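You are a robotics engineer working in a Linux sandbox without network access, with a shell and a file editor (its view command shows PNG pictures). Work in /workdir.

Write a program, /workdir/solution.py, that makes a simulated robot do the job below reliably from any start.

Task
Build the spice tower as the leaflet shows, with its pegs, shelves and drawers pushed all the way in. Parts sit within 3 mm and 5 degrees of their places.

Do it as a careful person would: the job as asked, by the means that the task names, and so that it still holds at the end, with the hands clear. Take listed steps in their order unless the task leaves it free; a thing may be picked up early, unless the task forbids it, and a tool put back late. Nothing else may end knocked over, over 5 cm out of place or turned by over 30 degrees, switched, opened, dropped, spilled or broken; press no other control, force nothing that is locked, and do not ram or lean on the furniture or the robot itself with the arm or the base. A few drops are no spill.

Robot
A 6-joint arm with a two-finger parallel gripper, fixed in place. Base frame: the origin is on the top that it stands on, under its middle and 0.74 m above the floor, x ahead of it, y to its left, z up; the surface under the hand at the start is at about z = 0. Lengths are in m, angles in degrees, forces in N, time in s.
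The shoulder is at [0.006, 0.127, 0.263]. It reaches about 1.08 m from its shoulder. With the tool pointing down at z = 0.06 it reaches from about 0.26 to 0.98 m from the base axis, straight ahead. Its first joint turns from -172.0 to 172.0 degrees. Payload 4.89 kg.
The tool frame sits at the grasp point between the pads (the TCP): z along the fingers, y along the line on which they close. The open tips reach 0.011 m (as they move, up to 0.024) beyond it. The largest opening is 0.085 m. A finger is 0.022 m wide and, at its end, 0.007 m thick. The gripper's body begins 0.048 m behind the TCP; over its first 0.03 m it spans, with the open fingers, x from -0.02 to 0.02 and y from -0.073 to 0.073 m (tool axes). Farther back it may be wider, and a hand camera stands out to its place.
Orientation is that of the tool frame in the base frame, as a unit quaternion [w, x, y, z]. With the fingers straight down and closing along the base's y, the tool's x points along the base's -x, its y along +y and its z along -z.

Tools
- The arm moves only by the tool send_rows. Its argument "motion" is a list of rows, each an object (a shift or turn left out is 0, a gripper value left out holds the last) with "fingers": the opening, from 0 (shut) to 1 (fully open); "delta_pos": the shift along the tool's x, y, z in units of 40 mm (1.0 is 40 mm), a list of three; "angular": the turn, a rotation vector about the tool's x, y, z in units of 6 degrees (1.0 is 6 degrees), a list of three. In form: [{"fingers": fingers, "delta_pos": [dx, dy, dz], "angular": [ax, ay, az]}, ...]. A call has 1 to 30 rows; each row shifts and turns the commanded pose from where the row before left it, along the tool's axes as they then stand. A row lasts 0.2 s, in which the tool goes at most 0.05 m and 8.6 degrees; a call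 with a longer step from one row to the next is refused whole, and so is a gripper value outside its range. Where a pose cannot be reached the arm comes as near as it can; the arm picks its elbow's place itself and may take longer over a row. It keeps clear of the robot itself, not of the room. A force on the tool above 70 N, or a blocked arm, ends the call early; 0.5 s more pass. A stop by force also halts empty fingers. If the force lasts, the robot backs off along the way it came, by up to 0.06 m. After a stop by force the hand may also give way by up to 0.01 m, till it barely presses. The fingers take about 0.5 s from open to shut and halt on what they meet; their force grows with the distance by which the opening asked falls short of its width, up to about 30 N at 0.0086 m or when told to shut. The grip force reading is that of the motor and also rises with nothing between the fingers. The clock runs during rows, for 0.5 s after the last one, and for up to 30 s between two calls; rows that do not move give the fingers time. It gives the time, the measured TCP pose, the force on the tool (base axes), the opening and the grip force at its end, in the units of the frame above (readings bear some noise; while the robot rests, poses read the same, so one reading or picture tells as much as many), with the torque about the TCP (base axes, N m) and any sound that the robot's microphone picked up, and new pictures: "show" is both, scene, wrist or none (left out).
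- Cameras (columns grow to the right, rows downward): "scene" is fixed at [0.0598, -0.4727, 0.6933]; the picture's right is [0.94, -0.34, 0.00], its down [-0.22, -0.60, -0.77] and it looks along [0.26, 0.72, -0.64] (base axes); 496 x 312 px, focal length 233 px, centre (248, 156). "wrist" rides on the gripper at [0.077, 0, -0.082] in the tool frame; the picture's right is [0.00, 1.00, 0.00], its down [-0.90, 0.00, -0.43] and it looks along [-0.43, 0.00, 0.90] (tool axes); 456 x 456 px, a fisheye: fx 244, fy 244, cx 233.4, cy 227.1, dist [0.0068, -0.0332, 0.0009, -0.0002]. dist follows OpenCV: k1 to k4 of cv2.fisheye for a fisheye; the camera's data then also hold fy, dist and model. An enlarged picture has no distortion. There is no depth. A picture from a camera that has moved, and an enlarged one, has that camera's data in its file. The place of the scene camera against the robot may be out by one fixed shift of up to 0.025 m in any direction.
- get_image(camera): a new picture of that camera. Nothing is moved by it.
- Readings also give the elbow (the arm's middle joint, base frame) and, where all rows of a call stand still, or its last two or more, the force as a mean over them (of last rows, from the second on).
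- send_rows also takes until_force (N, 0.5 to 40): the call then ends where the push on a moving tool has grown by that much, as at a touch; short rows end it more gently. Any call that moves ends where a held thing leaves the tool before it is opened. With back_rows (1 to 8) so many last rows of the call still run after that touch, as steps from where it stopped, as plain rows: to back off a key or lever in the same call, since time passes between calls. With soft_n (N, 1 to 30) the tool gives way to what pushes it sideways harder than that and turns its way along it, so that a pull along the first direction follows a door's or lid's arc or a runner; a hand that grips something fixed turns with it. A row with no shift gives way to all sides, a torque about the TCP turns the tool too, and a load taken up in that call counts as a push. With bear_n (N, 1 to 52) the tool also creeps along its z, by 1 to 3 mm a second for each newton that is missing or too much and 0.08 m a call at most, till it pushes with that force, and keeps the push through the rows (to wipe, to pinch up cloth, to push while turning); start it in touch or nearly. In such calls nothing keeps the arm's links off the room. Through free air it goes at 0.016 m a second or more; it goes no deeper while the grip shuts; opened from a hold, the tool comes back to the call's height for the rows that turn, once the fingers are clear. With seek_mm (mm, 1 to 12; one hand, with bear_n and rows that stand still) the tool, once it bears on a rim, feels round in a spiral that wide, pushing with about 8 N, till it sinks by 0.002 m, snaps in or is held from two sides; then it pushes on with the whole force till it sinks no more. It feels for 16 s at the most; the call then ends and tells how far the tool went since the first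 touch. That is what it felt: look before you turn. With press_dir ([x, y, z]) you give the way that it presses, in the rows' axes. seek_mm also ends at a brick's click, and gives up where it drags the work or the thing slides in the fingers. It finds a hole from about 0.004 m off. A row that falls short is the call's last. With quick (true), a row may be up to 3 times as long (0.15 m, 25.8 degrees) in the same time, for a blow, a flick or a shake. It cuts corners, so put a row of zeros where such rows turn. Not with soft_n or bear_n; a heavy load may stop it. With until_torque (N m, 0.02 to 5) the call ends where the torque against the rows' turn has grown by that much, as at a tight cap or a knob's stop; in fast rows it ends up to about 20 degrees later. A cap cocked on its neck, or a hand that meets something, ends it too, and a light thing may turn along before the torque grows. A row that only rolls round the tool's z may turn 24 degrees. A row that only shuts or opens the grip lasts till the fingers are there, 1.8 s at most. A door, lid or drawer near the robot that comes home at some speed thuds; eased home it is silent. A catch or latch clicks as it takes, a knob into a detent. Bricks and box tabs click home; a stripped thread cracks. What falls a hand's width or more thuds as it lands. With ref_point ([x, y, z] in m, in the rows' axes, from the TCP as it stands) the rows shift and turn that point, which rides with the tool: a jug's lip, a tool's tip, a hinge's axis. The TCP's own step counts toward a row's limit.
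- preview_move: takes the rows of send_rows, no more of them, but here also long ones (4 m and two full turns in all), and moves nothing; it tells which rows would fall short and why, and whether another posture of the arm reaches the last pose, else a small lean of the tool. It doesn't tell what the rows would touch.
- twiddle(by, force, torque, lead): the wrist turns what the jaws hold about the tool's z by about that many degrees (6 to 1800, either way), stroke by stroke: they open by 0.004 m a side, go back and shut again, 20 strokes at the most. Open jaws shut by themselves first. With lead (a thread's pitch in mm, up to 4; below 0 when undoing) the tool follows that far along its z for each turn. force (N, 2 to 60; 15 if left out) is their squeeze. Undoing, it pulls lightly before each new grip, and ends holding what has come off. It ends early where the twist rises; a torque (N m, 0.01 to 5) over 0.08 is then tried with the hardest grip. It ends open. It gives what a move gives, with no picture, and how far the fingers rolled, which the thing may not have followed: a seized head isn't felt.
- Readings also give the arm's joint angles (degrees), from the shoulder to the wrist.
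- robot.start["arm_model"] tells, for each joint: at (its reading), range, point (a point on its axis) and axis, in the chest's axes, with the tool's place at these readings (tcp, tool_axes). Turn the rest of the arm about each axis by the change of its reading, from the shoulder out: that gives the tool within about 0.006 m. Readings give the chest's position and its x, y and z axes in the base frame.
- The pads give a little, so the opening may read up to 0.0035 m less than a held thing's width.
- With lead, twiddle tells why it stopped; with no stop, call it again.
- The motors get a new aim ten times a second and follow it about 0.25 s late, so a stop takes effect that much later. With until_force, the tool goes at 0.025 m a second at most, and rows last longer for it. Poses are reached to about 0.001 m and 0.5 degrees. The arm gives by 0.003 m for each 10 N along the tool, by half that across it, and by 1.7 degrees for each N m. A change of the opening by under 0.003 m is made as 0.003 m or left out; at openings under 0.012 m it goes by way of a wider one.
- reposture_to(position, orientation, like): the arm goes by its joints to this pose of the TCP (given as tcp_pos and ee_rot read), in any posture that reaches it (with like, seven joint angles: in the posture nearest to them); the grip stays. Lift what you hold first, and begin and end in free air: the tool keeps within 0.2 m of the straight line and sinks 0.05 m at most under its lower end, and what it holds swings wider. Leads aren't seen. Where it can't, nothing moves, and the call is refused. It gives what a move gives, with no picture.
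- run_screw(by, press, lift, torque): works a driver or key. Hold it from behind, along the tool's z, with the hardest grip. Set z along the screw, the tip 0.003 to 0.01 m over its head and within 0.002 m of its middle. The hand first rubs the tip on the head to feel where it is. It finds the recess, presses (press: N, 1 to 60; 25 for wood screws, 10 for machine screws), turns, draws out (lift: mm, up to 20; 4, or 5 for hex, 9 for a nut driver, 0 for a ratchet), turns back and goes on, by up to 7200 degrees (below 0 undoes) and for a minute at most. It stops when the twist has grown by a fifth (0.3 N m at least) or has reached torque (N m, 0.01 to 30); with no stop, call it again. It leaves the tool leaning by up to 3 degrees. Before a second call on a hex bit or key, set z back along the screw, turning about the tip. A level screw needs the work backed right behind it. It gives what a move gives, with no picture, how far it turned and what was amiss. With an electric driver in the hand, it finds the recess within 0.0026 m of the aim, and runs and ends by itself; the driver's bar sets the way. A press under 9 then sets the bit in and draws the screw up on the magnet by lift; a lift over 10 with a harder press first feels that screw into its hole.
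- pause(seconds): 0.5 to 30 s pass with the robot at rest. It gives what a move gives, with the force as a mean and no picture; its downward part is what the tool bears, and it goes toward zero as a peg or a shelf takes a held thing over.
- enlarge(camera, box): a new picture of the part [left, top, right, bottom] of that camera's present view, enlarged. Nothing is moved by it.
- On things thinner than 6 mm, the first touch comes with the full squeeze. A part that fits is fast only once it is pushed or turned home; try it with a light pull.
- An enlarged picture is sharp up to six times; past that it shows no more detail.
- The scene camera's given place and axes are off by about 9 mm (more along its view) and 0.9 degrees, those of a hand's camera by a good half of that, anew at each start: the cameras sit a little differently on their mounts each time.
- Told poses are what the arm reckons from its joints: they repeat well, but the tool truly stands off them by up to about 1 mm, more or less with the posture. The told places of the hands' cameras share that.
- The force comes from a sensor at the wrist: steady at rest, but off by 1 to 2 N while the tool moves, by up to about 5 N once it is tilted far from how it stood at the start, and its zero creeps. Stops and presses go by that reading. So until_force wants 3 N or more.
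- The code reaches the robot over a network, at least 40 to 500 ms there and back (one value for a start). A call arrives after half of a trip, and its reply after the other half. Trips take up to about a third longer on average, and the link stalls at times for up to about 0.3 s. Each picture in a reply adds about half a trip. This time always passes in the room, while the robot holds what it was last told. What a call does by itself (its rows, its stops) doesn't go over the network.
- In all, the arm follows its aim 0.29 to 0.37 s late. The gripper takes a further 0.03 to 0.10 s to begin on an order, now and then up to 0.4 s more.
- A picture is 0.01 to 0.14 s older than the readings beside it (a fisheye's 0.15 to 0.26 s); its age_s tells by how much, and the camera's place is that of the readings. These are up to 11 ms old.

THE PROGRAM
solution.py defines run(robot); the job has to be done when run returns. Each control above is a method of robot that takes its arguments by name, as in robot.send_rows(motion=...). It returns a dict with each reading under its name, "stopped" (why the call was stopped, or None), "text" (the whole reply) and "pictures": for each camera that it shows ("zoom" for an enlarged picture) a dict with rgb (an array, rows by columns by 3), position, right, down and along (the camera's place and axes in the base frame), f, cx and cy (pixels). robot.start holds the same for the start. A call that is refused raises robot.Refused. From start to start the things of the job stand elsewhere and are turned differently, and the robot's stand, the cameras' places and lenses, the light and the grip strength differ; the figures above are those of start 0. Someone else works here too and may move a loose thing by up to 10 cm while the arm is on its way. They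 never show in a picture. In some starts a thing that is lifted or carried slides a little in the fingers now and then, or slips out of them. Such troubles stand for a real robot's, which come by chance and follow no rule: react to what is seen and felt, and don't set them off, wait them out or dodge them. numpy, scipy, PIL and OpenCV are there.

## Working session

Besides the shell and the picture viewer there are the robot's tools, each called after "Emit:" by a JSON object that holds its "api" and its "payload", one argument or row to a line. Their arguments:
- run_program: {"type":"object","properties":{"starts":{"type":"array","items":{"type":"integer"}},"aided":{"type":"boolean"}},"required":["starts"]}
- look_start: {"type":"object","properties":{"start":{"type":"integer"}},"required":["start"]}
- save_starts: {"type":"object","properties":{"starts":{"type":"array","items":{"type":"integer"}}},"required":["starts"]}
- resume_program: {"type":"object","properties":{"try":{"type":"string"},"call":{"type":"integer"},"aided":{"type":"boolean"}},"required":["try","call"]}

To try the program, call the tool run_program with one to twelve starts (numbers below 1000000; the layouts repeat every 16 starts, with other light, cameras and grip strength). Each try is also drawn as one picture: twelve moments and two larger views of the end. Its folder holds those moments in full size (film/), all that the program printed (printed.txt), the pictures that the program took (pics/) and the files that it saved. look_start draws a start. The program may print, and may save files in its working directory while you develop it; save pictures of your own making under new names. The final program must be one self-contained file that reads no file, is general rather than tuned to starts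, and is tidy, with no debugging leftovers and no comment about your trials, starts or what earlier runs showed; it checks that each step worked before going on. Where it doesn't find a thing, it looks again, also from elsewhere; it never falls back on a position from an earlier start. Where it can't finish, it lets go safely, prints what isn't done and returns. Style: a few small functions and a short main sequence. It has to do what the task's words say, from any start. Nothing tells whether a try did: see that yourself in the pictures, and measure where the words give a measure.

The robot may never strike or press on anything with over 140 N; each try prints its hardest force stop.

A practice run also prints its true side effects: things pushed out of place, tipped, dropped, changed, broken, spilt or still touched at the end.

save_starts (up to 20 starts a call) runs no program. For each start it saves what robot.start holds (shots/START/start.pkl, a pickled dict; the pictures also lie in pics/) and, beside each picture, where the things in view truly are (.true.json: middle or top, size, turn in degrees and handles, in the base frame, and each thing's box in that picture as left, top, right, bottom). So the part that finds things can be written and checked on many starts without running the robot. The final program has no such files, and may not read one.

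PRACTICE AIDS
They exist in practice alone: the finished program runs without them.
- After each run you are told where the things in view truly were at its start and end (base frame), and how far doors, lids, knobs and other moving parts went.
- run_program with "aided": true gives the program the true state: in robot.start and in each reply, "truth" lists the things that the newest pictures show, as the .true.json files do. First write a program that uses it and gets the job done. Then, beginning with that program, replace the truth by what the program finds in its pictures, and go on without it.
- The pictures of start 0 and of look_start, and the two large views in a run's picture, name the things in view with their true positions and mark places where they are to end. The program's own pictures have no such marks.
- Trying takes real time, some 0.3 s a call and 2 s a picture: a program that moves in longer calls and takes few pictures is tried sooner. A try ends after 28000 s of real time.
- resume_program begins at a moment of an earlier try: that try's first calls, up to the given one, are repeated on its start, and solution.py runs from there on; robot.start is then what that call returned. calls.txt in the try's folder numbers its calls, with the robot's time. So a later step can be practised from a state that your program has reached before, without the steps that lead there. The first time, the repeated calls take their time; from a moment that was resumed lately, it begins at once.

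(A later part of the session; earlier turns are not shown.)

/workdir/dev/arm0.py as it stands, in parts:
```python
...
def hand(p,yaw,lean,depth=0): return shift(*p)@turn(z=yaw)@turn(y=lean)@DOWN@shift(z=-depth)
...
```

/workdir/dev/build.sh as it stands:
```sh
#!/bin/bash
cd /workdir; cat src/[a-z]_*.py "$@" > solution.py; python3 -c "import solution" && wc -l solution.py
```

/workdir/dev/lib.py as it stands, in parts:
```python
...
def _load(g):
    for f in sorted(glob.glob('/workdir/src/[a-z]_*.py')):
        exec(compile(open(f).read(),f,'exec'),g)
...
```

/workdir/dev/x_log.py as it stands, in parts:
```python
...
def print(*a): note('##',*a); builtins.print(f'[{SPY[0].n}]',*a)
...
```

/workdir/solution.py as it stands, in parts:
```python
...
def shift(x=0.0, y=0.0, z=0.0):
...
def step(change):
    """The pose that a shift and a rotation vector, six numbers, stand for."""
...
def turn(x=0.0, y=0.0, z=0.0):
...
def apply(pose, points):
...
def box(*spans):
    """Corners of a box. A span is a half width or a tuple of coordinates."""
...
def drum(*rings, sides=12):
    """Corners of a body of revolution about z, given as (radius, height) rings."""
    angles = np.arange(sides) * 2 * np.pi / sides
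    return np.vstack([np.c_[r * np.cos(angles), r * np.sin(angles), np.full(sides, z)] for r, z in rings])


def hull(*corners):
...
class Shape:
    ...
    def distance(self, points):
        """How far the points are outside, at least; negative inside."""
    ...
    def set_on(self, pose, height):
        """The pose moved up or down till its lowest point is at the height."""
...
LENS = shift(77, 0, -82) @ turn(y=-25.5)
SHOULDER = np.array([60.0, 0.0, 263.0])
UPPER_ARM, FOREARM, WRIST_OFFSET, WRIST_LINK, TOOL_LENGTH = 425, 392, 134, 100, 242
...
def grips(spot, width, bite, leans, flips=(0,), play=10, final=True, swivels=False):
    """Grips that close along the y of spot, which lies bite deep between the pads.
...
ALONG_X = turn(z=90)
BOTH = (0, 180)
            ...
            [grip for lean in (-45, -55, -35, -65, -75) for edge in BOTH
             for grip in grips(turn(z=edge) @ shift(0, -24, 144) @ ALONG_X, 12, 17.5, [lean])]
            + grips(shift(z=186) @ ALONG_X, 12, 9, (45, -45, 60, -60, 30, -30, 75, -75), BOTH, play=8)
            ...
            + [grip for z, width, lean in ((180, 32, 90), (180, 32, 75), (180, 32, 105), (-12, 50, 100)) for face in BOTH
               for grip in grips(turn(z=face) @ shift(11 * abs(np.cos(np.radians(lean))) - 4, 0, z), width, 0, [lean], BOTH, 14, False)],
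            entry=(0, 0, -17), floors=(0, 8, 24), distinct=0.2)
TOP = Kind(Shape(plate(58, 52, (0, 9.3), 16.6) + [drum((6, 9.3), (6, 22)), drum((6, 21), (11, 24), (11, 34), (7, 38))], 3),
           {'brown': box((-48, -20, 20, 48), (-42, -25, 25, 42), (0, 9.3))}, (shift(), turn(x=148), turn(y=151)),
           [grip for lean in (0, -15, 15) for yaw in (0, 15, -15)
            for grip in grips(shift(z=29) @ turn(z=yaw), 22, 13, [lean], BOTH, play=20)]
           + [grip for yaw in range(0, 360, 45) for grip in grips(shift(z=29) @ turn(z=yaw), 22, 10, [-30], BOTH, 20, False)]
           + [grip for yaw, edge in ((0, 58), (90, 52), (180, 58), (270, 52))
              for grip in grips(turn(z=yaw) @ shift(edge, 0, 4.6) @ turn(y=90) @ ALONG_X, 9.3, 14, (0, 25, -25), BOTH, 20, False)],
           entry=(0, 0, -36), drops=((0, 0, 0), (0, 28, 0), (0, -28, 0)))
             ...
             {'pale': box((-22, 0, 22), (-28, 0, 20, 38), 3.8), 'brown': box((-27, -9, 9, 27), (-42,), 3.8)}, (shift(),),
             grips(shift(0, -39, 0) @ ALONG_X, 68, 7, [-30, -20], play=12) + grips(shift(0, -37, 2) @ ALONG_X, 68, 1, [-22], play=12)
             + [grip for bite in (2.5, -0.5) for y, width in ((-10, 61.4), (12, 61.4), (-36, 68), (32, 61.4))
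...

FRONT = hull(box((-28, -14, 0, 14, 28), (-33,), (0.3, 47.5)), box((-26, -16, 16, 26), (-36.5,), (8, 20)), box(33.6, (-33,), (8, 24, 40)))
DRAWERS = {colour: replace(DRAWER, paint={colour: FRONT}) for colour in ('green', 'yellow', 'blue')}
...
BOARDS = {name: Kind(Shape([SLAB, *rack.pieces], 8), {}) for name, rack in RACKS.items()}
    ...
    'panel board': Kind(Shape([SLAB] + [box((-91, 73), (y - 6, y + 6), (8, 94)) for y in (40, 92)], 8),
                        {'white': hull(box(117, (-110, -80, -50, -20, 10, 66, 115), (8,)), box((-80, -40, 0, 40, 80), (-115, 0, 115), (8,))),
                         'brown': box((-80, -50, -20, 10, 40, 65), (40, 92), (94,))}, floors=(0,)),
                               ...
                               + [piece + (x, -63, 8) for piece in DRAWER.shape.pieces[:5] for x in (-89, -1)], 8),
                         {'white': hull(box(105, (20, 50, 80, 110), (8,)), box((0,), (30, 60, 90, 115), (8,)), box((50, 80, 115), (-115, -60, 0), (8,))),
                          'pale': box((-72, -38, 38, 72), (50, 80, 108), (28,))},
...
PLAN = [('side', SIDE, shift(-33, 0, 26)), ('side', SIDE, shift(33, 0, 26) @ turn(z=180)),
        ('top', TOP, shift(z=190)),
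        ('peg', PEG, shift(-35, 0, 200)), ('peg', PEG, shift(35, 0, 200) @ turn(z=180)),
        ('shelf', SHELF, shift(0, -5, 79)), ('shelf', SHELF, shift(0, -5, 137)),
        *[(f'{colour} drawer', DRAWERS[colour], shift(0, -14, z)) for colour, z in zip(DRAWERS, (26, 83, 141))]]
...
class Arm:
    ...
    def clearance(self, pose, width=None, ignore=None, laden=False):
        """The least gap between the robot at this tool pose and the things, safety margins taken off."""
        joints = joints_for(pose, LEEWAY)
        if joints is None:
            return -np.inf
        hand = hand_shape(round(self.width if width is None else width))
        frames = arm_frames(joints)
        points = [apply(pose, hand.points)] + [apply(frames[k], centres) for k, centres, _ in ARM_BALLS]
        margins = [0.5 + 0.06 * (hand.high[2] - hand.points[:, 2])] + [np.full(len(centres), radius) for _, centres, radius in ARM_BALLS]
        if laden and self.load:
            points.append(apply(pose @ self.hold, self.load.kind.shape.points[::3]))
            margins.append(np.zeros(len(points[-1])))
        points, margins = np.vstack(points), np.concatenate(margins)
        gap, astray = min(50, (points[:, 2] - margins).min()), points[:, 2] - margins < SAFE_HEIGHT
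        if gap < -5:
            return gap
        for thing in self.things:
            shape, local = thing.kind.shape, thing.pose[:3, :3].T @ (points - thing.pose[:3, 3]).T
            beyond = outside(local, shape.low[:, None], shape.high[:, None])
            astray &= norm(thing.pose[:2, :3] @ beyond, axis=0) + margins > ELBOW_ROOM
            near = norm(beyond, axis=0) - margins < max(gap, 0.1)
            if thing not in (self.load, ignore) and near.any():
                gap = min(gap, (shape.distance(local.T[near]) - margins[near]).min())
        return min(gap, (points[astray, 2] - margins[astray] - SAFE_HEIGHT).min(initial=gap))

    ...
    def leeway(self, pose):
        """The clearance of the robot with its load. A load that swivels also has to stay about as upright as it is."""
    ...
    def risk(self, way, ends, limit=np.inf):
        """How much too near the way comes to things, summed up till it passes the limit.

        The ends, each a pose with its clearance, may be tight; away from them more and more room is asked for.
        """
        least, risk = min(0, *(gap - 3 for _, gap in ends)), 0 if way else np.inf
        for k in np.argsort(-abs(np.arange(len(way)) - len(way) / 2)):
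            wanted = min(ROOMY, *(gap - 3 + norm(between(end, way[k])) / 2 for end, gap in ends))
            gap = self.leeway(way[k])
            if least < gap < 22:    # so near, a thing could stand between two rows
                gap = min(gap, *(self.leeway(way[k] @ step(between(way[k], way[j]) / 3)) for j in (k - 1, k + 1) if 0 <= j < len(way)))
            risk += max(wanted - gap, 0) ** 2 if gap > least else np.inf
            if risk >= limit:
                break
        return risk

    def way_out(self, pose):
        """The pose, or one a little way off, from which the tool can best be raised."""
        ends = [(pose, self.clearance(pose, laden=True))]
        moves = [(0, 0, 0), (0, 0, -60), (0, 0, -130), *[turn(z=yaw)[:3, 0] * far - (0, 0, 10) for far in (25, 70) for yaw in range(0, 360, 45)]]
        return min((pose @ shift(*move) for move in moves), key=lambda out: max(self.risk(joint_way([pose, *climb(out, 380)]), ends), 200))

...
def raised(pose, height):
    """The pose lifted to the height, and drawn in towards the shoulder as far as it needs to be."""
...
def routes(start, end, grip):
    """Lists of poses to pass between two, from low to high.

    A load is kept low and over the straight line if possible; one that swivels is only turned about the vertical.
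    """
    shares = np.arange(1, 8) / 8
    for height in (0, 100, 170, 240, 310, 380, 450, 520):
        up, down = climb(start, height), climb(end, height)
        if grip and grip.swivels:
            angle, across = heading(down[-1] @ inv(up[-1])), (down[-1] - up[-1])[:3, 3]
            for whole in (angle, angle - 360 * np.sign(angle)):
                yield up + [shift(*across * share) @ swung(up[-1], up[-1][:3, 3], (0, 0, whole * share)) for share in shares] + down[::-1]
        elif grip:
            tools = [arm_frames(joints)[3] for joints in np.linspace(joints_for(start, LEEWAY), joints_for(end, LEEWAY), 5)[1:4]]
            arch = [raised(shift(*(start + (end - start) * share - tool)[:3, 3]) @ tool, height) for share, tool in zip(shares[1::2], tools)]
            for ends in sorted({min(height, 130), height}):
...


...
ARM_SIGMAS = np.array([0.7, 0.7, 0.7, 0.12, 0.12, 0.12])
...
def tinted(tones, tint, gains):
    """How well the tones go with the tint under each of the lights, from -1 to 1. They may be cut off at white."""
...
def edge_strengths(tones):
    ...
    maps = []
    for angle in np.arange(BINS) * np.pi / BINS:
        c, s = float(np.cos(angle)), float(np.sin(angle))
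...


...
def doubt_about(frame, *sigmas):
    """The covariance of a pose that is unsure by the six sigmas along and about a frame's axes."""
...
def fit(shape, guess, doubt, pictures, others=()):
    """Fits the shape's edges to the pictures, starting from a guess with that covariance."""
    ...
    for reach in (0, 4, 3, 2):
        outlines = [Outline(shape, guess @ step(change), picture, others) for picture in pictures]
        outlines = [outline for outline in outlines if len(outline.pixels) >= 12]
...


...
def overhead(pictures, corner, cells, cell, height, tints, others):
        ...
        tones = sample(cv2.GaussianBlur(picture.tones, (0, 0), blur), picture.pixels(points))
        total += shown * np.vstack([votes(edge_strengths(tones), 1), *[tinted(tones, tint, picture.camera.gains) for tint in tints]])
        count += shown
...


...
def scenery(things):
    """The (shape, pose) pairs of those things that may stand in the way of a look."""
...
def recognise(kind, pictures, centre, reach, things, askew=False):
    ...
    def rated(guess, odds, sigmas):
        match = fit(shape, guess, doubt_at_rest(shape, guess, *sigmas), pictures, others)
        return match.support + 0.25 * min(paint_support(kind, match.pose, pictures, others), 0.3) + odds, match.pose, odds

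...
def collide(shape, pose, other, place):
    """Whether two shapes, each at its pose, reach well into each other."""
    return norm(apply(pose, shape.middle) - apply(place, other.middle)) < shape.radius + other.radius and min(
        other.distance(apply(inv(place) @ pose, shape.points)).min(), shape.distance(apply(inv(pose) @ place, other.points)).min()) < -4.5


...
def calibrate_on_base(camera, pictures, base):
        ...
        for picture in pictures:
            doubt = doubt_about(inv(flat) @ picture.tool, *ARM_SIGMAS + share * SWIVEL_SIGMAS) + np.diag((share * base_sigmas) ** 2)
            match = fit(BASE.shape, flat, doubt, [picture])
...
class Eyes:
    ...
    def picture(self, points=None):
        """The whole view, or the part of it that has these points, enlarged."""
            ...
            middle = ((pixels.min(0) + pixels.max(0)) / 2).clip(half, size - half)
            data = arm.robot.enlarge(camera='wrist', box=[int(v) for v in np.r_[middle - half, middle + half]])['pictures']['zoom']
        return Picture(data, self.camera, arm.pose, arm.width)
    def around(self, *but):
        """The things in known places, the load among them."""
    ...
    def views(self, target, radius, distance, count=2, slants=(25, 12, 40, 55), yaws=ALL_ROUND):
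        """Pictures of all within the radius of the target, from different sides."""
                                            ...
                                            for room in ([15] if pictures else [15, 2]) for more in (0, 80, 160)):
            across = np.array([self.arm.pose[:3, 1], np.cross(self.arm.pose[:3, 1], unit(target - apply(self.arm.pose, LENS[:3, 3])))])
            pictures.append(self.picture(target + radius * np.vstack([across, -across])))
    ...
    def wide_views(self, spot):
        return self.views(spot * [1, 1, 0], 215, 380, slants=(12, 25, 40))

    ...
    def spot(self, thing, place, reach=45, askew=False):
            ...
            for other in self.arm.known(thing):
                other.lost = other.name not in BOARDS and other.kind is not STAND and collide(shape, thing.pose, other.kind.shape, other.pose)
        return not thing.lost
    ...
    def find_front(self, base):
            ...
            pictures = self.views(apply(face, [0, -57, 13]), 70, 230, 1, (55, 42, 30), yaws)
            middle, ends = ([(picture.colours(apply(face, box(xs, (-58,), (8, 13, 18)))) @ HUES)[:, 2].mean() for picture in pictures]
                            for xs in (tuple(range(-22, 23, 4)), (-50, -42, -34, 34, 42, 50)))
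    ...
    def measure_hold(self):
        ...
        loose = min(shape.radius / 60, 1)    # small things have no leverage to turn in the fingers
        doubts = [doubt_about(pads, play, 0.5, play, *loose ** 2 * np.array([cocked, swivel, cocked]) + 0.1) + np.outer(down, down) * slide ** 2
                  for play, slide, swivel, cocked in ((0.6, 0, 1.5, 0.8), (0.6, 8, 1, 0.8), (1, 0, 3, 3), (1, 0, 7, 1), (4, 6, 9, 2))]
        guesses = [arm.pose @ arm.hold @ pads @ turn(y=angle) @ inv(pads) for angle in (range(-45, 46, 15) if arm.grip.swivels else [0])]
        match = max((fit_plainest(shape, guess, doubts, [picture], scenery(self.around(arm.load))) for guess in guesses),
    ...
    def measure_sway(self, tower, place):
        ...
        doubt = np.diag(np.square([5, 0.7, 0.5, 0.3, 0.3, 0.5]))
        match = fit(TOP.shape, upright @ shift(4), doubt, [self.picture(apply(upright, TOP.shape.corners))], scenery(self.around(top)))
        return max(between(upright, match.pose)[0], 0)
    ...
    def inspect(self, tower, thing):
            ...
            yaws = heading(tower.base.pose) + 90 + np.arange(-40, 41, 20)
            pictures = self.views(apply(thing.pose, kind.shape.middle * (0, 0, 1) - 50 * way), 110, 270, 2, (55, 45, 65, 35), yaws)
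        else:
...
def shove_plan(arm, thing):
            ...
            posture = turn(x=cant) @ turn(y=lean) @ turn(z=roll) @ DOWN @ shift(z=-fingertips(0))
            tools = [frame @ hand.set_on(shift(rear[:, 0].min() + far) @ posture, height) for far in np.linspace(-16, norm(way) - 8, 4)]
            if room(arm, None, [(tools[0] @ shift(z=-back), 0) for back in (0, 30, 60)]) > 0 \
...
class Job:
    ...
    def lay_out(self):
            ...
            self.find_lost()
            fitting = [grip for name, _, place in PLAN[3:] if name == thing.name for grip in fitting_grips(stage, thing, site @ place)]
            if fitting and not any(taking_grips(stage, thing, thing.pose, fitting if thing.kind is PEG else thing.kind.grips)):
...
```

```bash
cd /workdir; cp solution.py /tmp/before_wrap.py; cat > /tmp/e3.py <<'EOF'
import glob
# (text that marks the line, text that starts the new line, text after whose opening bracket it is aligned)
W=[("11 * abs(np.cos(np.radians(lean)))","width, 0, [lean], BOTH, 14, False","in grips("),
("shift(edge, 0, 4.6)","9.3, 14, (0, 25","in grips("),
("grips(shift(0, -39, 0) @ ALONG_X, 68, 7","+ grips(shift(0, -37",None),
("FRONT = hull(","box(33.6, (-33,)","hull("),
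("{'white': hull(box(117","box((-80, -40, 0","hull("),
("{'white': hull(box(105","box((50, 80, 115)","hull("),
("self.leeway(way[k] @ step(","for j in (k - 1","min(gap, *("),
("moves = [(0, 0, 0)","*[turn(z=yaw)","moves = ["),
("return min((pose @ shift(*move)","key=lambda out","return min("),
("yield up + [shift(*across","for share in shares","up + ["),
("arch = [raised(","for share, tool in","arch = ["),
("total += shown * np.vstack","*[tinted(","np.vstack(["),
("other.distance(apply(inv(place) @ pose, shape.points)).min(), shape","shape.distance(apply(inv(pose)",None),
("data = arm.robot.enlarge(","box=[int(v)","enlarge("),
("across = np.array([self.arm.pose","np.cross(self.arm.pose","np.array(["),
("middle, ends = ([(picture.colours","for picture in pictures","ends = (["),
("doubts = [doubt_about(pads","+ np.outer(down","doubts = ["),
("for play, slide, swivel, cocked in","(1, 0, 7, 1)","cocked in ("),
("guesses = [arm.pose @ arm.hold @ pads","for angle in","guesses = ["),
("match = fit(TOP.shape, upright","scenery(self.around(top))","match = fit("),
("kind.shape.middle * (0, 0, 1) - 50 * way","110, 270, 2","self.views("),
("tools = [frame @ hand.set_on(","for far in np.linspace(-16","tools = ["),
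("fitting = [grip for name, _, place in PLAN[3:]","for grip in fitting_grips","fitting = [")]
BS=[("margins = [0.5 + 0.06","+ [np.full("),("doubt = doubt_about(inv(flat) @ picture.tool, *ARM_SIGMAS + share","+ np.diag(("),("other.lost = other.name not in BOARDS","and collide(")]
for f in sorted(glob.glob('/workdir/src/[a-z]_*.py')):
    out=[]
    for l in open(f).read().split('\n'):
        ind=len(l)-len(l.lstrip())
        if len(l)>130:
            for mark,new,al in W:
                if mark in l:
                    i=l.index(new); col=l.index(al)+len(al) if al else ind
                    l=l[:i].rstrip()+'\n'+' '*col+l[i:]; break
            else:
                for mark,new in BS:
                    if mark in l:
                        i=l.index(new); l=l[:i]+'\\\n'+' '*(ind+4)+l[i:]; break
        out.append(l)
    open(f,'w').write('\n'.join(out))
EOF
python3 /tmp/e3.py; dev/build.sh; python3 - <<'EOF'
import ast
a,b=(ast.dump(ast.parse(open(f).read())) for f in ('/tmp/before_wrap.py','/workdir/solution.py')); print('same tree',a==b)
EOF
awk 'length>130' solution.py | wc -l; grep -n -E "open\(|pickle|truth|import " solution.py | cut -c1-110; cp -r src /tmp/src_038; cp solution.py /tmp/final_038.py; md5sum solution.py
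```

```text
1953 solution.py
same tree True
0
7:import itertools
8:from contextlib import suppress
9:from copy import copy
10:from dataclasses import dataclass, field, replace
11:from functools import lru_cache
13:import cv2
14:import numpy as np
15:from numpy.linalg import inv, norm
16:from scipy.optimize import least_squares
17:from scipy.spatial import ConvexHull
18:from scipy.spatial.transform import Rotation
7ab8a703fa644e7af68308a127e09087  solution.py
```

Emit:
{"api": "run_program", "payload": {
  "starts": [95,96,97,98,99]
}}

```text
start 95: the program ran to its end; ended at 1291 s after 602 calls; force stops 0; side effects: none; picture: runs/038_start95/film.png
truly, at the start (base frame, m): spice tower base middle [0.461, -0.367, 0.013], turned -73.0 degrees; grooved side middle [0.215, -0.385, 0.051], turned 89.0 degrees; locking peg middle [0.289, -0.48, 0.017], turned 162.0 degrees; sliding shelf middle [0.636, -0.377, 0.024], turned 10.0 degrees; grooved side middle [0.214, -0.437, 0.051], turned 89.0 degrees; locking peg middle [0.322, -0.568, 0.017], turned 84.0 degrees; sliding shelf middle [0.745, -0.358, 0.024], turned 10.0 degrees; tower top middle [0.176, -0.551, 0.027], turned 178.0 degrees; green spice drawer middle [0.714, -0.501, 0.032], turned 10.0 degrees; yellow spice drawer middle [0.825, -0.494, 0.032], turned 111.0 degrees; blue spice drawer middle [0.628, -0.517, 0.032], turned 10.0 degrees; spice tower leaflet middle [0.46, -0.18, 0.133], turned 0.0 degrees; tower drawer board middle [0.703, -0.439, 0.01], turned 10.0 degrees
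truly, at the end (base frame, m): spice tower base middle [0.462, -0.367, 0.013], turned -73.0 degrees; grooved side middle [0.472, -0.398, 0.118], turned -73.0 degrees; locking peg middle [0.451, -0.333, 0.209], turned 107.0 degrees; sliding shelf middle [0.457, -0.368, 0.079], turned -73.0 degrees; grooved side middle [0.452, -0.335, 0.118], turned 107.0 degrees; locking peg middle [0.473, -0.401, 0.209], turned -73.0 degrees; sliding shelf middle [0.457, -0.368, 0.137], turned -73.0 degrees; tower top middle [0.462, -0.367, 0.209], turned 108.0 degrees; green spice drawer middle [0.448, -0.371, 0.05], turned -73.0 degrees; yellow spice drawer middle [0.448, -0.371, 0.107], turned -73.0 degrees; blue spice drawer middle [0.448, -0.371, 0.165], turned -73.0 degrees; spice tower leaflet middle [0.46, -0.18, 0.133], turned 0.0 degrees
Setback: the peg is not where it was.
The tower is built.

start 96: the program ran to its end; ended at 1515 s after 696 calls; force stops 0; side effects: none; picture: runs/038_start96/film.png
truly, at the start (base frame, m): spice tower base middle [0.617, 0.032, 0.013], turned -81.0 degrees; grooved side middle [0.437, -0.114, 0.051], turned 128.0 degrees; locking peg middle [0.616, -0.11, 0.007], turned -63.0 degrees; sliding shelf middle [0.754, 0.189, 0.024], turned 44.0 degrees; grooved side middle [0.469, -0.155, 0.051], turned 128.0 degrees; locking peg middle [0.546, -0.176, 0.017], turned -171.0 degrees; sliding shelf middle [0.834, 0.265, 0.024], turned 44.0 degrees; tower top middle [0.465, -0.281, 0.027], turned -28.0 degrees; green spice drawer middle [0.888, 0.128, 0.032], turned 44.0 degrees; yellow spice drawer middle [0.962, 0.284, 0.029], turned -72.0 degrees; blue spice drawer middle [0.824, 0.068, 0.032], turned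 44.0 degrees; spice tower leaflet middle [0.478, 0.22, 0.133], turned 54.0 degrees
truly, at the end (base frame, m): spice tower base middle [0.715, -0.046, 0.013], turned -44.0 degrees; grooved side middle [0.739, -0.068, 0.118], turned -44.0 degrees; locking peg middle [0.741, -0.071, 0.209], turned -44.0 degrees; sliding shelf middle [0.712, -0.049, 0.137], turned -44.0 degrees; grooved side middle [0.692, -0.023, 0.118], turned 136.0 degrees; locking peg middle [0.69, -0.021, 0.209], turned 136.0 degrees; sliding shelf middle [0.712, -0.049, 0.079], turned -44.0 degrees; tower top middle [0.715, -0.046, 0.209], turned 136.0 degrees; green spice drawer middle [0.705, -0.056, 0.05], turned -44.0 degrees; yellow spice drawer middle [0.705, -0.056, 0.107], turned -44.0 degrees; blue spice drawer middle [0.706, -0.057, 0.165], turned -44.0 degrees
Setback: the peg is not where it was.
Setback: the green drawer is not where it was.
Setback: the yellow drawer slipped out of the fingers.
The tower is built.

start 97: the program ran to its end; ended at 1410 s after 591 calls; force stops 0; side effects: none; picture: runs/038_start97/film.png
truly, at the start (base frame, m): spice tower base middle [0.386, -0.52, 0.013], turned -76.0 degrees; grooved side middle [0.338, -0.748, 0.051], turned -177.0 degrees; locking peg middle [0.469, -0.704, 0.017], turned -40.0 degrees; sliding shelf middle [0.357, -0.312, 0.024], turned 92.0 degrees; grooved side middle [0.39, -0.744, 0.051], turned -177.0 degrees; locking peg middle [0.487, -0.637, 0.017], turned 93.0 degrees; sliding shelf middle [0.354, -0.202, 0.024], turned 92.0 degrees; tower top middle [0.53, -0.832, 0.027], turned -31.0 degrees; green spice drawer middle [0.491, -0.252, 0.032], turned 92.0 degrees; yellow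 spice drawer middle [0.494, -0.1, 0.028], turned 98.0 degrees; blue spice drawer middle [0.494, -0.34, 0.032], turned 92.0 degrees; tower drawer board middle [0.428, -0.254, 0.01], turned 92.0 degrees
truly, at the end (base frame, m): spice tower base middle [0.41, -0.497, 0.013], turned 0.0 degrees; grooved side middle [0.443, -0.497, 0.118], turned 0.0 degrees; locking peg middle [0.446, -0.497, 0.209], turned 0.0 degrees; sliding shelf middle [0.411, -0.502, 0.079], turned 0.0 degrees; grooved side middle [0.377, -0.497, 0.118], turned -180.0 degrees; locking peg middle [0.375, -0.497, 0.209], turned -180.0 degrees; sliding shelf middle [0.41, -0.502, 0.137], turned 0.0 degrees; tower top middle [0.41, -0.497, 0.209], turned 0.0 degrees; green spice drawer middle [0.41, -0.512, 0.05], turned 0.0 degrees; yellow spice drawer middle [0.41, -0.512, 0.107], turned 0.0 degrees; blue spice drawer middle [0.41, -0.512, 0.165], turned 0.0 degrees; spice tower leaflet middle [0.131, -0.569, 0.133], turned 100.0 degrees
Setback: the green drawer slipped out of the fingers.
The tower is built.

start 98: the program ran to its end; ended at 1291 s after 603 calls; force stops 0; side effects: none; picture: runs/038_start98/film.png
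truly, at the start (base frame, m): spice tower base middle [0.467, -0.46, 0.013], turned 164.0 degrees; grooved side middle [0.21, -0.388, 0.051], turned 90.0 degrees; locking peg middle [0.355, -0.42, 0.013], turned -166.0 degrees; sliding shelf middle [0.689, -0.396, 0.024], turned -13.0 degrees; grooved side middle [0.21, -0.44, 0.051], turned 90.0 degrees; locking peg middle [0.305, -0.522, 0.017], turned 67.0 degrees; sliding shelf middle [0.796, -0.421, 0.024], turned -13.0 degrees; tower top middle [0.112, -0.543, 0.027], turned 136.0 degrees; green spice drawer middle [0.712, -0.541, 0.032], turned -13.0 degrees; blue spice drawer middle [0.626, -0.521, 0.032], turned -13.0 degrees; tower panel board middle [0.21, -0.48, 0.012], turned 0.0 degrees
truly, at the end (base frame, m): spice tower base middle [0.469, -0.499, 0.013], turned -90.0 degrees; grooved side middle [0.469, -0.532, 0.118], turned -90.0 degrees; locking peg middle [0.47, -0.463, 0.209], turned 89.0 degrees; sliding shelf middle [0.464, -0.499, 0.137], turned -90.0 degrees; grooved side middle [0.469, -0.466, 0.118], turned 90.0 degrees; locking peg middle [0.469, -0.536, 0.209], turned -90.0 degrees; sliding shelf middle [0.464, -0.499, 0.079], turned -90.0 degrees; tower top middle [0.469, -0.5, 0.209], turned 90.0 degrees; green spice drawer middle [0.454, -0.499, 0.05], turned -90.0 degrees; yellow spice drawer middle [0.454, -0.499, 0.107], turned -90.0 degrees; blue spice drawer middle [0.454, -0.499, 0.165], turned -90.0 degrees; spice tower leaflet middle [0.507, -0.184, 0.133], turned -6.0 degrees
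The tower is built.

start 99: the program ran to its end; ended at 1308 s after 623 calls; force stops 0; side effects: none; picture: runs/038_start99/film.png
truly, at the start (base frame, m): spice tower base middle [0.457, -0.447, 0.013], turned 106.0 degrees; grooved side middle [0.21, -0.388, 0.051], turned 90.0 degrees; locking peg middle [0.351, -0.454, 0.007], turned -86.0 degrees; sliding shelf middle [0.666, -0.395, 0.024], turned -6.0 degrees; grooved side middle [0.21, -0.44, 0.051], turned 90.0 degrees; locking peg middle [0.321, -0.553, 0.017], turned -46.0 degrees; sliding shelf middle [0.775, -0.406, 0.024], turned -6.0 degrees; tower top middle [0.136, -0.585, 0.027], turned 29.0 degrees; green spice drawer middle [0.707, -0.536, 0.032], turned -6.0 degrees; yellow spice drawer middle [0.855, -0.59, 0.028], turned -29.0 degrees; blue spice drawer middle [0.62, -0.527, 0.032], turned -6.0 degrees; tower panel board middle [0.21, -0.48, 0.012], turned 0.0 degrees; spice tower leaflet middle [0.465, -0.181, 0.133], turned 5.0 degrees
truly, at the end (base frame, m): spice tower base middle [0.457, -0.447, 0.013], turned 106.0 degrees; grooved side middle [0.447, -0.416, 0.118], turned 106.0 degrees; locking peg middle [0.446, -0.412, 0.209], turned 106.0 degrees; sliding shelf middle [0.461, -0.446, 0.079], turned 106.0 degrees; grooved side middle [0.466, -0.479, 0.118], turned -74.0 degrees; locking peg middle [0.467, -0.482, 0.209], turned -74.0 degrees; sliding shelf middle [0.461, -0.446, 0.137], turned 106.0 degrees; tower top middle [0.457, -0.447, 0.209], turned 106.0 degrees; green spice drawer middle [0.471, -0.443, 0.05], turned 106.0 degrees; yellow spice drawer middle [0.471, -0.443, 0.107], turned 106.0 degrees
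The tower is built.
```

```bash
cd /workdir; md5sum solution.py; ls runs/038_start99/film | tail -4; ls runs/038_start99/pics | tail -8; python3 - <<'EOF'
import cv2,glob,numpy as np
fs=sorted(glob.glob('/workdir/runs/038_start99/pics/*.png'))[-12:]
ims=[cv2.resize(cv2.imread(f),(300,300)) for f in fs]
cv2.imwrite('/workdir/view/a.png',np.vstack([np.hstack(ims[k:k+4]) for k in range(0,12,4)]))
EOF
```

```text
7ab8a703fa644e7af68308a127e09087  solution.py
08_696s.png
09_961s.png
10_1130s.png
11_1308s.png
658_zoom.json
658_zoom.png
662_zoom.json
662_zoom.png
671_zoom.json
671_zoom.png
673_zoom.json
673_zoom.png
```

View /workdir/view/a.png

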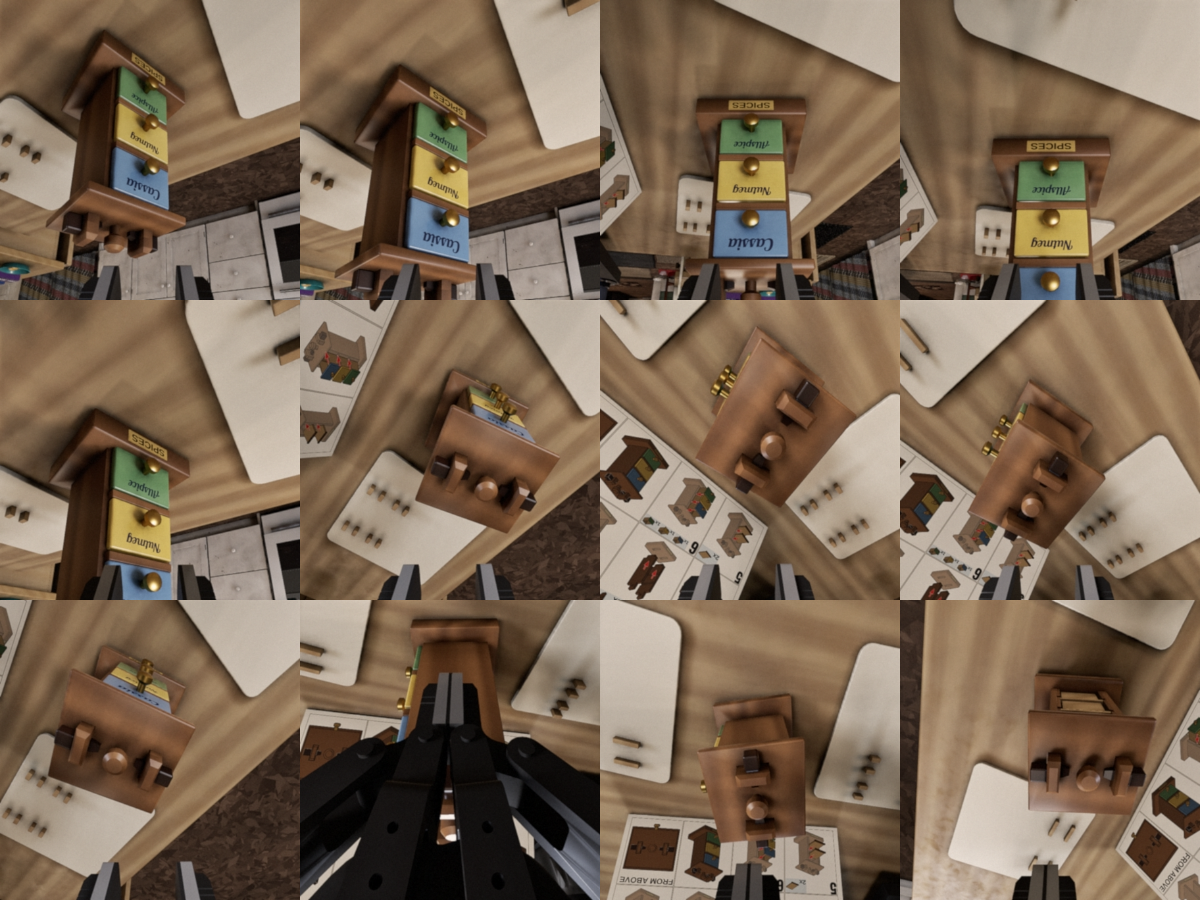

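Emit:
{"api": "run_program", "payload": {
  "starts": [100,101,102,103,104,106]
}}

```text
start 100: the program ran to its end; ended at 1260 s after 587 calls; force stops 0; side effects: none; picture: runs/039_start100/film.png
truly, at the start (base frame, m): spice tower base middle [0.461, -0.468, 0.013], turned 130.0 degrees; grooved side middle [0.21, -0.388, 0.051], turned 90.0 degrees; locking peg middle [0.234, -0.515, 0.017], turned 21.0 degrees; sliding shelf middle [0.658, -0.374, 0.024], turned 3.0 degrees; grooved side middle [0.21, -0.44, 0.051], turned 90.0 degrees; locking peg middle [0.328, -0.554, 0.017], turned -63.0 degrees; sliding shelf middle [0.768, -0.368, 0.024], turned 3.0 degrees; tower top middle [0.146, -0.582, 0.027], turned -87.0 degrees; green spice drawer middle [0.721, -0.507, 0.032], turned 3.0 degrees; yellow spice drawer middle [0.885, -0.484, 0.028], turned 77.0 degrees; blue spice drawer middle [0.633, -0.512, 0.032], turned 3.0 degrees; lid middle [-0.26, -0.45, 0.27], turned -180.0 degrees; tower panel board middle [0.21, -0.48, 0.012], turned 0.0 degrees; water bottle middle [-0.26, -0.45, 0.167], turned -180.0 degrees
truly, at the end (base frame, m): spice tower base middle [0.465, -0.481, 0.013], turned -86.0 degrees; grooved side middle [0.467, -0.514, 0.118], turned -86.0 degrees; locking peg middle [0.468, -0.517, 0.209], turned -86.0 degrees; sliding shelf middle [0.46, -0.481, 0.079], turned -86.0 degrees; grooved side middle [0.463, -0.448, 0.118], turned 94.0 degrees; locking peg middle [0.462, -0.445, 0.209], turned 94.0 degrees; sliding shelf middle [0.46, -0.481, 0.137], turned -86.0 degrees; tower top middle [0.465, -0.481, 0.209], turned 94.0 degrees; green spice drawer middle [0.45, -0.482, 0.05], turned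 -86.0 degrees; yellow spice drawer middle [0.45, -0.482, 0.107], turned -86.0 degrees; blue spice drawer middle [0.45, -0.482, 0.165], turned -86.0 degrees; spice tower leaflet middle [0.464, -0.171, 0.133], turned 8.0 degrees
The tower is built.

start 101: the program ran to its end; ended at 1196 s after 594 calls; force stops 0; side effects: none; picture: runs/039_start101/film.png
truly, at the start (base frame, m): spice tower base middle [0.415, -0.34, 0.013], turned -5.0 degrees; grooved side middle [0.143, -0.324, 0.051], turned 96.0 degrees; locking peg middle [0.213, -0.413, 0.017], turned -101.0 degrees; sliding shelf middle [0.596, -0.336, 0.024], turned -1.0 degrees; grooved side middle [0.149, -0.376, 0.051], turned 96.0 degrees; locking peg middle [0.207, -0.508, 0.017], turned -83.0 degrees; sliding shelf middle [0.706, -0.338, 0.024], turned -1.0 degrees; tower top middle [0.111, -0.481, 0.027], turned 6.0 degrees; green spice drawer middle [0.648, -0.473, 0.032], turned -1.0 degrees; yellow spice drawer middle [0.777, -0.505, 0.031], turned -25.0 degrees; blue spice drawer middle [0.56, -0.471, 0.032], turned -1.0 degrees; tower panel board middle [0.154, -0.415, 0.012], turned 6.0 degrees; spice tower leaflet middle [0.404, -0.126, 0.133], turned 2.0 degrees; tower drawer board middle [0.65, -0.41, 0.01], turned -1.0 degrees
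truly, at the end (base frame, m): spice tower base middle [0.403, -0.433, 0.013], turned -90.0 degrees; grooved side middle [0.404, -0.466, 0.118], turned -90.0 degrees; locking peg middle [0.403, -0.398, 0.209], turned 90.0 degrees; sliding shelf middle [0.399, -0.434, 0.079], turned -89.0 degrees; grooved side middle [0.403, -0.4, 0.118], turned 90.0 degrees; locking peg middle [0.404, -0.469, 0.209], turned -90.0 degrees; sliding shelf middle [0.399, -0.433, 0.137], turned -90.0 degrees; tower top middle [0.403, -0.433, 0.209], turned -90.0 degrees; green spice drawer middle [0.389, -0.433, 0.05], turned -90.0 degrees; yellow spice drawer middle [0.389, -0.434, 0.107], turned -90.0 degrees; blue spice drawer middle [0.389, -0.434, 0.165], turned -90.0 degrees; spice tower leaflet middle [0.405, -0.127, 0.133], turned 2.0 degrees
The tower is built.

start 102: the program ran to its end; ended at 1620 s after 686 calls; force stops 0; side effects: none; picture: runs/039_start102/film.png
truly, at the start (base frame, m): spice tower base middle [0.431, -0.446, 0.013], turned -132.0 degrees; grooved side middle [0.204, -0.378, 0.051], turned 88.0 degrees; locking peg middle [0.288, -0.477, 0.017], turned -14.0 degrees; sliding shelf middle [0.655, -0.407, 0.024], turned 0.0 degrees; grooved side middle [0.203, -0.43, 0.051], turned 88.0 degrees; locking peg middle [0.326, -0.562, 0.017], turned 159.0 degrees; sliding shelf middle [0.765, -0.407, 0.024], turned 0.0 degrees; tower top middle [0.16, -0.565, 0.027], turned -36.0 degrees; green spice drawer middle [0.71, -0.543, 0.032], turned 0.0 degrees; blue spice drawer middle [0.622, -0.543, 0.032], turned 0.0 degrees; tower panel board middle [0.202, -0.47, 0.012], turned -2.0 degrees
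truly, at the end (base frame, m): spice tower base middle [0.457, -0.496, 0.013], turned -91.0 degrees; grooved side middle [0.457, -0.529, 0.118], turned -91.0 degrees; locking peg middle [0.457, -0.532, 0.209], turned -91.0 degrees; sliding shelf middle [0.453, -0.496, 0.079], turned -91.0 degrees; grooved side middle [0.459, -0.463, 0.118], turned 89.0 degrees; locking peg middle [0.458, -0.46, 0.209], turned 89.0 degrees; sliding shelf middle [0.453, -0.496, 0.137], turned -91.0 degrees; tower top middle [0.458, -0.496, 0.209], turned 89.0 degrees; green spice drawer middle [0.443, -0.496, 0.05], turned -91.0 degrees; yellow spice drawer middle [0.443, -0.496, 0.107], turned -91.0 degrees; blue spice drawer middle [0.443, -0.495, 0.165], turned -91.0 degrees; spice tower leaflet middle [0.444, -0.176, 0.133], turned 7.0 degrees
Setback: the peg slipped out of the fingers.
Setback: the blue drawer slipped out of the fingers.
Setback: the blue drawer slipped out of the fingers.
Setback: the blue drawer is not where it was.
The tower is built.

start 103: the program ran to its end; ended at 1323 s after 661 calls; force stops 0; side effects: none; picture: runs/039_start103/film.png
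truly, at the start (base frame, m): spice tower base middle [0.449, -0.404, 0.013], turned 167.0 degrees; grooved side middle [0.205, -0.374, 0.051], turned 86.0 degrees; locking peg middle [0.249, -0.488, 0.017], turned 16.0 degrees; sliding shelf middle [0.678, -0.382, 0.024], turned -8.0 degrees; grooved side middle [0.201, -0.426, 0.051], turned 86.0 degrees; locking peg middle [0.23, -0.568, 0.017], turned 77.0 degrees; sliding shelf middle [0.787, -0.398, 0.024], turned -8.0 degrees; tower top middle [0.136, -0.548, 0.027], turned 172.0 degrees; green spice drawer middle [0.713, -0.524, 0.032], turned -8.0 degrees; yellow spice drawer middle [0.801, -0.589, 0.032], turned 157.0 degrees; blue spice drawer middle [0.626, -0.512, 0.032], turned -8.0 degrees; spice tower leaflet middle [0.464, -0.184, 0.133], turned -8.0 degrees; tower panel board middle [0.199, -0.466, 0.012], turned -4.0 degrees
truly, at the end (base frame, m): spice tower base middle [0.461, -0.484, 0.013], turned -89.0 degrees; grooved side middle [0.461, -0.516, 0.118], turned -89.0 degrees; locking peg middle [0.461, -0.52, 0.209], turned -89.0 degrees; grooved side middle [0.461, -0.451, 0.118], turned 91.0 degrees; locking peg middle [0.461, -0.448, 0.209], turned 91.0 degrees; tower top middle [0.461, -0.484, 0.209], turned 90.0 degrees; green spice drawer middle [0.446, -0.484, 0.05], turned -89.0 degrees; yellow spice drawer middle [0.446, -0.484, 0.107], turned -89.0 degrees; blue spice drawer middle [0.446, -0.484, 0.165], turned -89.0 degrees; spice tower leaflet middle [0.463, -0.185, 0.133], turned -8.0 degrees
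The tower is built.

start 104: the program ran to its end; ended at 1685 s after 708 calls; force stops 0; side effects: none; picture: runs/039_start104/film.png
truly, at the start (base frame, m): spice tower base middle [0.359, -0.477, 0.013], turned -173.0 degrees; grooved side middle [0.11, -0.388, 0.051], turned 90.0 degrees; locking peg middle [0.225, -0.534, 0.017], turned 107.0 degrees; sliding shelf middle [0.546, -0.376, 0.024], turned 2.0 degrees; grooved side middle [0.11, -0.44, 0.051], turned 90.0 degrees; locking peg middle [0.263, -0.483, 0.007], turned -162.0 degrees; sliding shelf middle [0.656, -0.372, 0.024], turned 2.0 degrees; tower top middle [0.06, -0.54, 0.027], turned 0.0 degrees; green spice drawer middle [0.606, -0.51, 0.032], turned 2.0 degrees; yellow spice drawer middle [0.744, -0.525, 0.03], turned -2.0 degrees; blue spice drawer middle [0.518, -0.513, 0.032], turned 2.0 degrees
truly, at the end (base frame, m): spice tower base middle [0.358, -0.482, 0.013], turned -86.0 degrees; grooved side middle [0.361, -0.516, 0.118], turned -86.0 degrees; locking peg middle [0.356, -0.448, 0.209], turned 94.0 degrees; grooved side middle [0.356, -0.45, 0.118], turned 94.0 degrees; locking peg middle [0.361, -0.52, 0.209], turned -86.0 degrees; tower top middle [0.359, -0.483, 0.209], turned 94.0 degrees; blue spice drawer middle [0.344, -0.484, 0.165], turned -86.0 degrees; spice tower leaflet middle [0.377, -0.171, 0.133], turned -7.0 degrees
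Setback: the peg slipped out of the fingers.
Setback: the peg cannot be taken the right way.
The tower is built.

start 106: the program ran to its end; ended at 1237 s after 571 calls; force stops 0; side effects: none; picture: runs/039_start106/film.png
truly, at the start (base frame, m): spice tower base middle [0.439, -0.489, 0.013], turned -24.0 degrees; grooved side middle [0.328, -0.743, 0.051], turned -178.0 degrees; locking peg middle [0.468, -0.61, 0.016], turned 93.0 degrees; sliding shelf middle [0.357, -0.295, 0.024], turned 90.0 degrees; grooved side middle [0.38, -0.741, 0.051], turned -178.0 degrees; locking peg middle [0.503, -0.66, 0.017], turned 92.0 degrees; sliding shelf middle [0.357, -0.185, 0.024], turned 90.0 degrees; tower top middle [0.479, -0.773, 0.027], turned 6.0 degrees; green spice drawer middle [0.493, -0.24, 0.032], turned 90.0 degrees; yellow spice drawer middle [0.545, -0.07, 0.028], turned 31.0 degrees; blue spice drawer middle [0.493, -0.328, 0.032], turned 90.0 degrees; spice tower leaflet middle [0.134, -0.515, 0.133], turned 104.0 degrees
truly, at the end (base frame, m): spice tower base middle [0.405, -0.489, 0.013], turned -2.0 degrees; grooved side middle [0.438, -0.49, 0.118], turned -2.0 degrees; locking peg middle [0.442, -0.49, 0.209], turned -2.0 degrees; sliding shelf middle [0.406, -0.493, 0.079], turned -2.0 degrees; grooved side middle [0.373, -0.488, 0.118], turned 178.0 degrees; locking peg middle [0.37, -0.487, 0.209], turned 178.0 degrees; sliding shelf middle [0.405, -0.493, 0.137], turned -2.0 degrees; tower top middle [0.406, -0.489, 0.209], turned 178.0 degrees; green spice drawer middle [0.405, -0.503, 0.05], turned -2.0 degrees; yellow spice drawer middle [0.405, -0.503, 0.107], turned -2.0 degrees; blue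 spice drawer middle [0.405, -0.503, 0.165], turned -2.0 degrees; spice tower leaflet middle [0.134, -0.515, 0.133], turned 104.0 degrees
The tower is built.
```

```bash
cd /workdir; md5sum solution.py
```

```text
7ab8a703fa644e7af68308a127e09087  solution.py
```

```bash
cd /workdir; md5sum solution.py runs/03[89]_*/solution.py | cut -c1-32 | sort | uniq -c; python3 - <<'EOF'
import numpy as np, cv2, glob
E={95:"B462,-367,-73 s472,-398,-73 p451,-333,107 h457,-368,-73 s452,-335,107 p473,-401,-73 h457,-368,-73 t462,-367,108 d448,-371,-73",
96:"B715,-46,-44 s739,-68,-44 p741,-71,-44 h712,-49,-44 s692,-23,136 p690,-21,136 t715,-46,136 d705,-56,-44 d706,-57,-44",
97:"B410,-497,0 s443,-497,0 p446,-497,0 h411,-502,0 s377,-497,-180 p375,-497,-180 h410,-502,0 t410,-497,0 d410,-512,0",
98:"B469,-499,-90 s469,-532,-90 p470,-463,89 h464,-499,-90 s469,-466,90 p469,-536,-90 t469,-500,90 d454,-499,-90",
99:"B457,-447,106 s447,-416,106 p446,-412,106 h461,-446,106 s466,-479,-74 p467,-482,-74 t457,-447,106 d471,-443,106",
100:"B465,-481,-86 s467,-514,-86 p468,-517,-86 h460,-481,-86 s463,-448,94 p462,-445,94 t465,-481,94 d450,-482,-86",
101:"B403,-433,-90 s404,-466,-90 p403,-398,90 h399,-434,-89 s403,-400,90 p404,-469,-90 h399,-433,-90 t403,-433,-90 d389,-433,-90 d389,-434,-90",
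102:"B457,-496,-91 s457,-529,-91 p457,-532,-91 h453,-496,-91 s459,-463,89 p458,-460,89 t458,-496,89 d443,-496,-91 d443,-495,-91",
103:"B461,-484,-89 s461,-516,-89 p461,-520,-89 s461,-451,91 p461,-448,91 t461,-484,90 d446,-484,-89",
104:"B358,-482,-86 s361,-516,-86 p356,-448,94 s356,-450,94 p361,-520,-86 t359,-483,94 d344,-484,-86",
106:"B405,-489,-2 s438,-490,-2 p442,-490,-2 h406,-493,-2 s373,-488,178 p370,-487,178 h405,-493,-2 t406,-489,178 d405,-503,-2"}
W={'s':(33,0),'p':(35,0),'h':(0,-5),'t':(0,0),'d':(0,-14)}
for n,s in E.items():
    (_,b),*r=[(w[0],np.array(w[1:].split(','),float)) for w in s.split()]; a=np.radians(b[2]); R=np.array([[np.cos(a),np.sin(a)],[-np.sin(a),np.cos(a)]]); e={}; ang=0
    for k,v in r:
        x,y=R@(v[:2]-b[:2]); e[k]=max(e.get(k,0),round(float(np.hypot(abs(x)-W[k][0],y-W[k][1])),1)); ang=max(ang,abs((v[2]-b[2]+90)%180-90))
    print(n,e,'deg',ang)
rows=[]
for n in (103,104):
    fs=sorted(glob.glob(f'/workdir/runs/039_start{n}/pics/*.png'),key=lambda f:int(f.split('/')[-1].split('_')[0]))[-14:]
    ims=[cv2.resize(cv2.imread(f),(200,200)) for f in fs]; rows+=[np.hstack(ims[:7]),np.hstack(ims[7:])]
cv2.imwrite('/workdir/view/a.png',np.vstack(rows))
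EOF
```

```text
     12 7ab8a703fa644e7af68308a127e09087
95 {'s': 0.7, 'p': 0.9, 'h': 0.5, 't': 0, 'd': 0.6} deg 1.0
96 {'s': 1.0, 'p': 1.1, 'h': 0.8, 't': 0, 'd': 1.2} deg 0
97 {'s': 0, 'p': 1.0, 'h': 1.0, 't': 0, 'd': 1.0} deg 0
98 {'s': 0, 'p': 2.0, 'h': 0, 't': 1.0, 'd': 1.0} deg 1.0
99 {'s': 1.2, 'p': 1.9, 'h': 0.9, 't': 0, 'd': 0.6} deg 0
100 {'s': 0.3, 'p': 1.2, 'h': 0.3, 't': 0, 'd': 1.0} deg 0
101 {'s': 1.0, 'p': 1.4, 'h': 1.4, 't': 0, 'd': 1.0} deg 1.0
102 {'s': 1.4, 'p': 1.2, 'h': 1.0, 't': 1.0, 'd': 0.8} deg 0
103 {'s': 1.1, 'p': 1.2, 't': 0, 'd': 1.0} deg 1.0
104 {'s': 1.3, 'p': 3.1, 't': 1.4, 'd': 1.0} deg 0
106 {'s': 1.0, 'p': 2.0, 'h': 1.5, 't': 1.0, 'd': 0.5} deg 0
```

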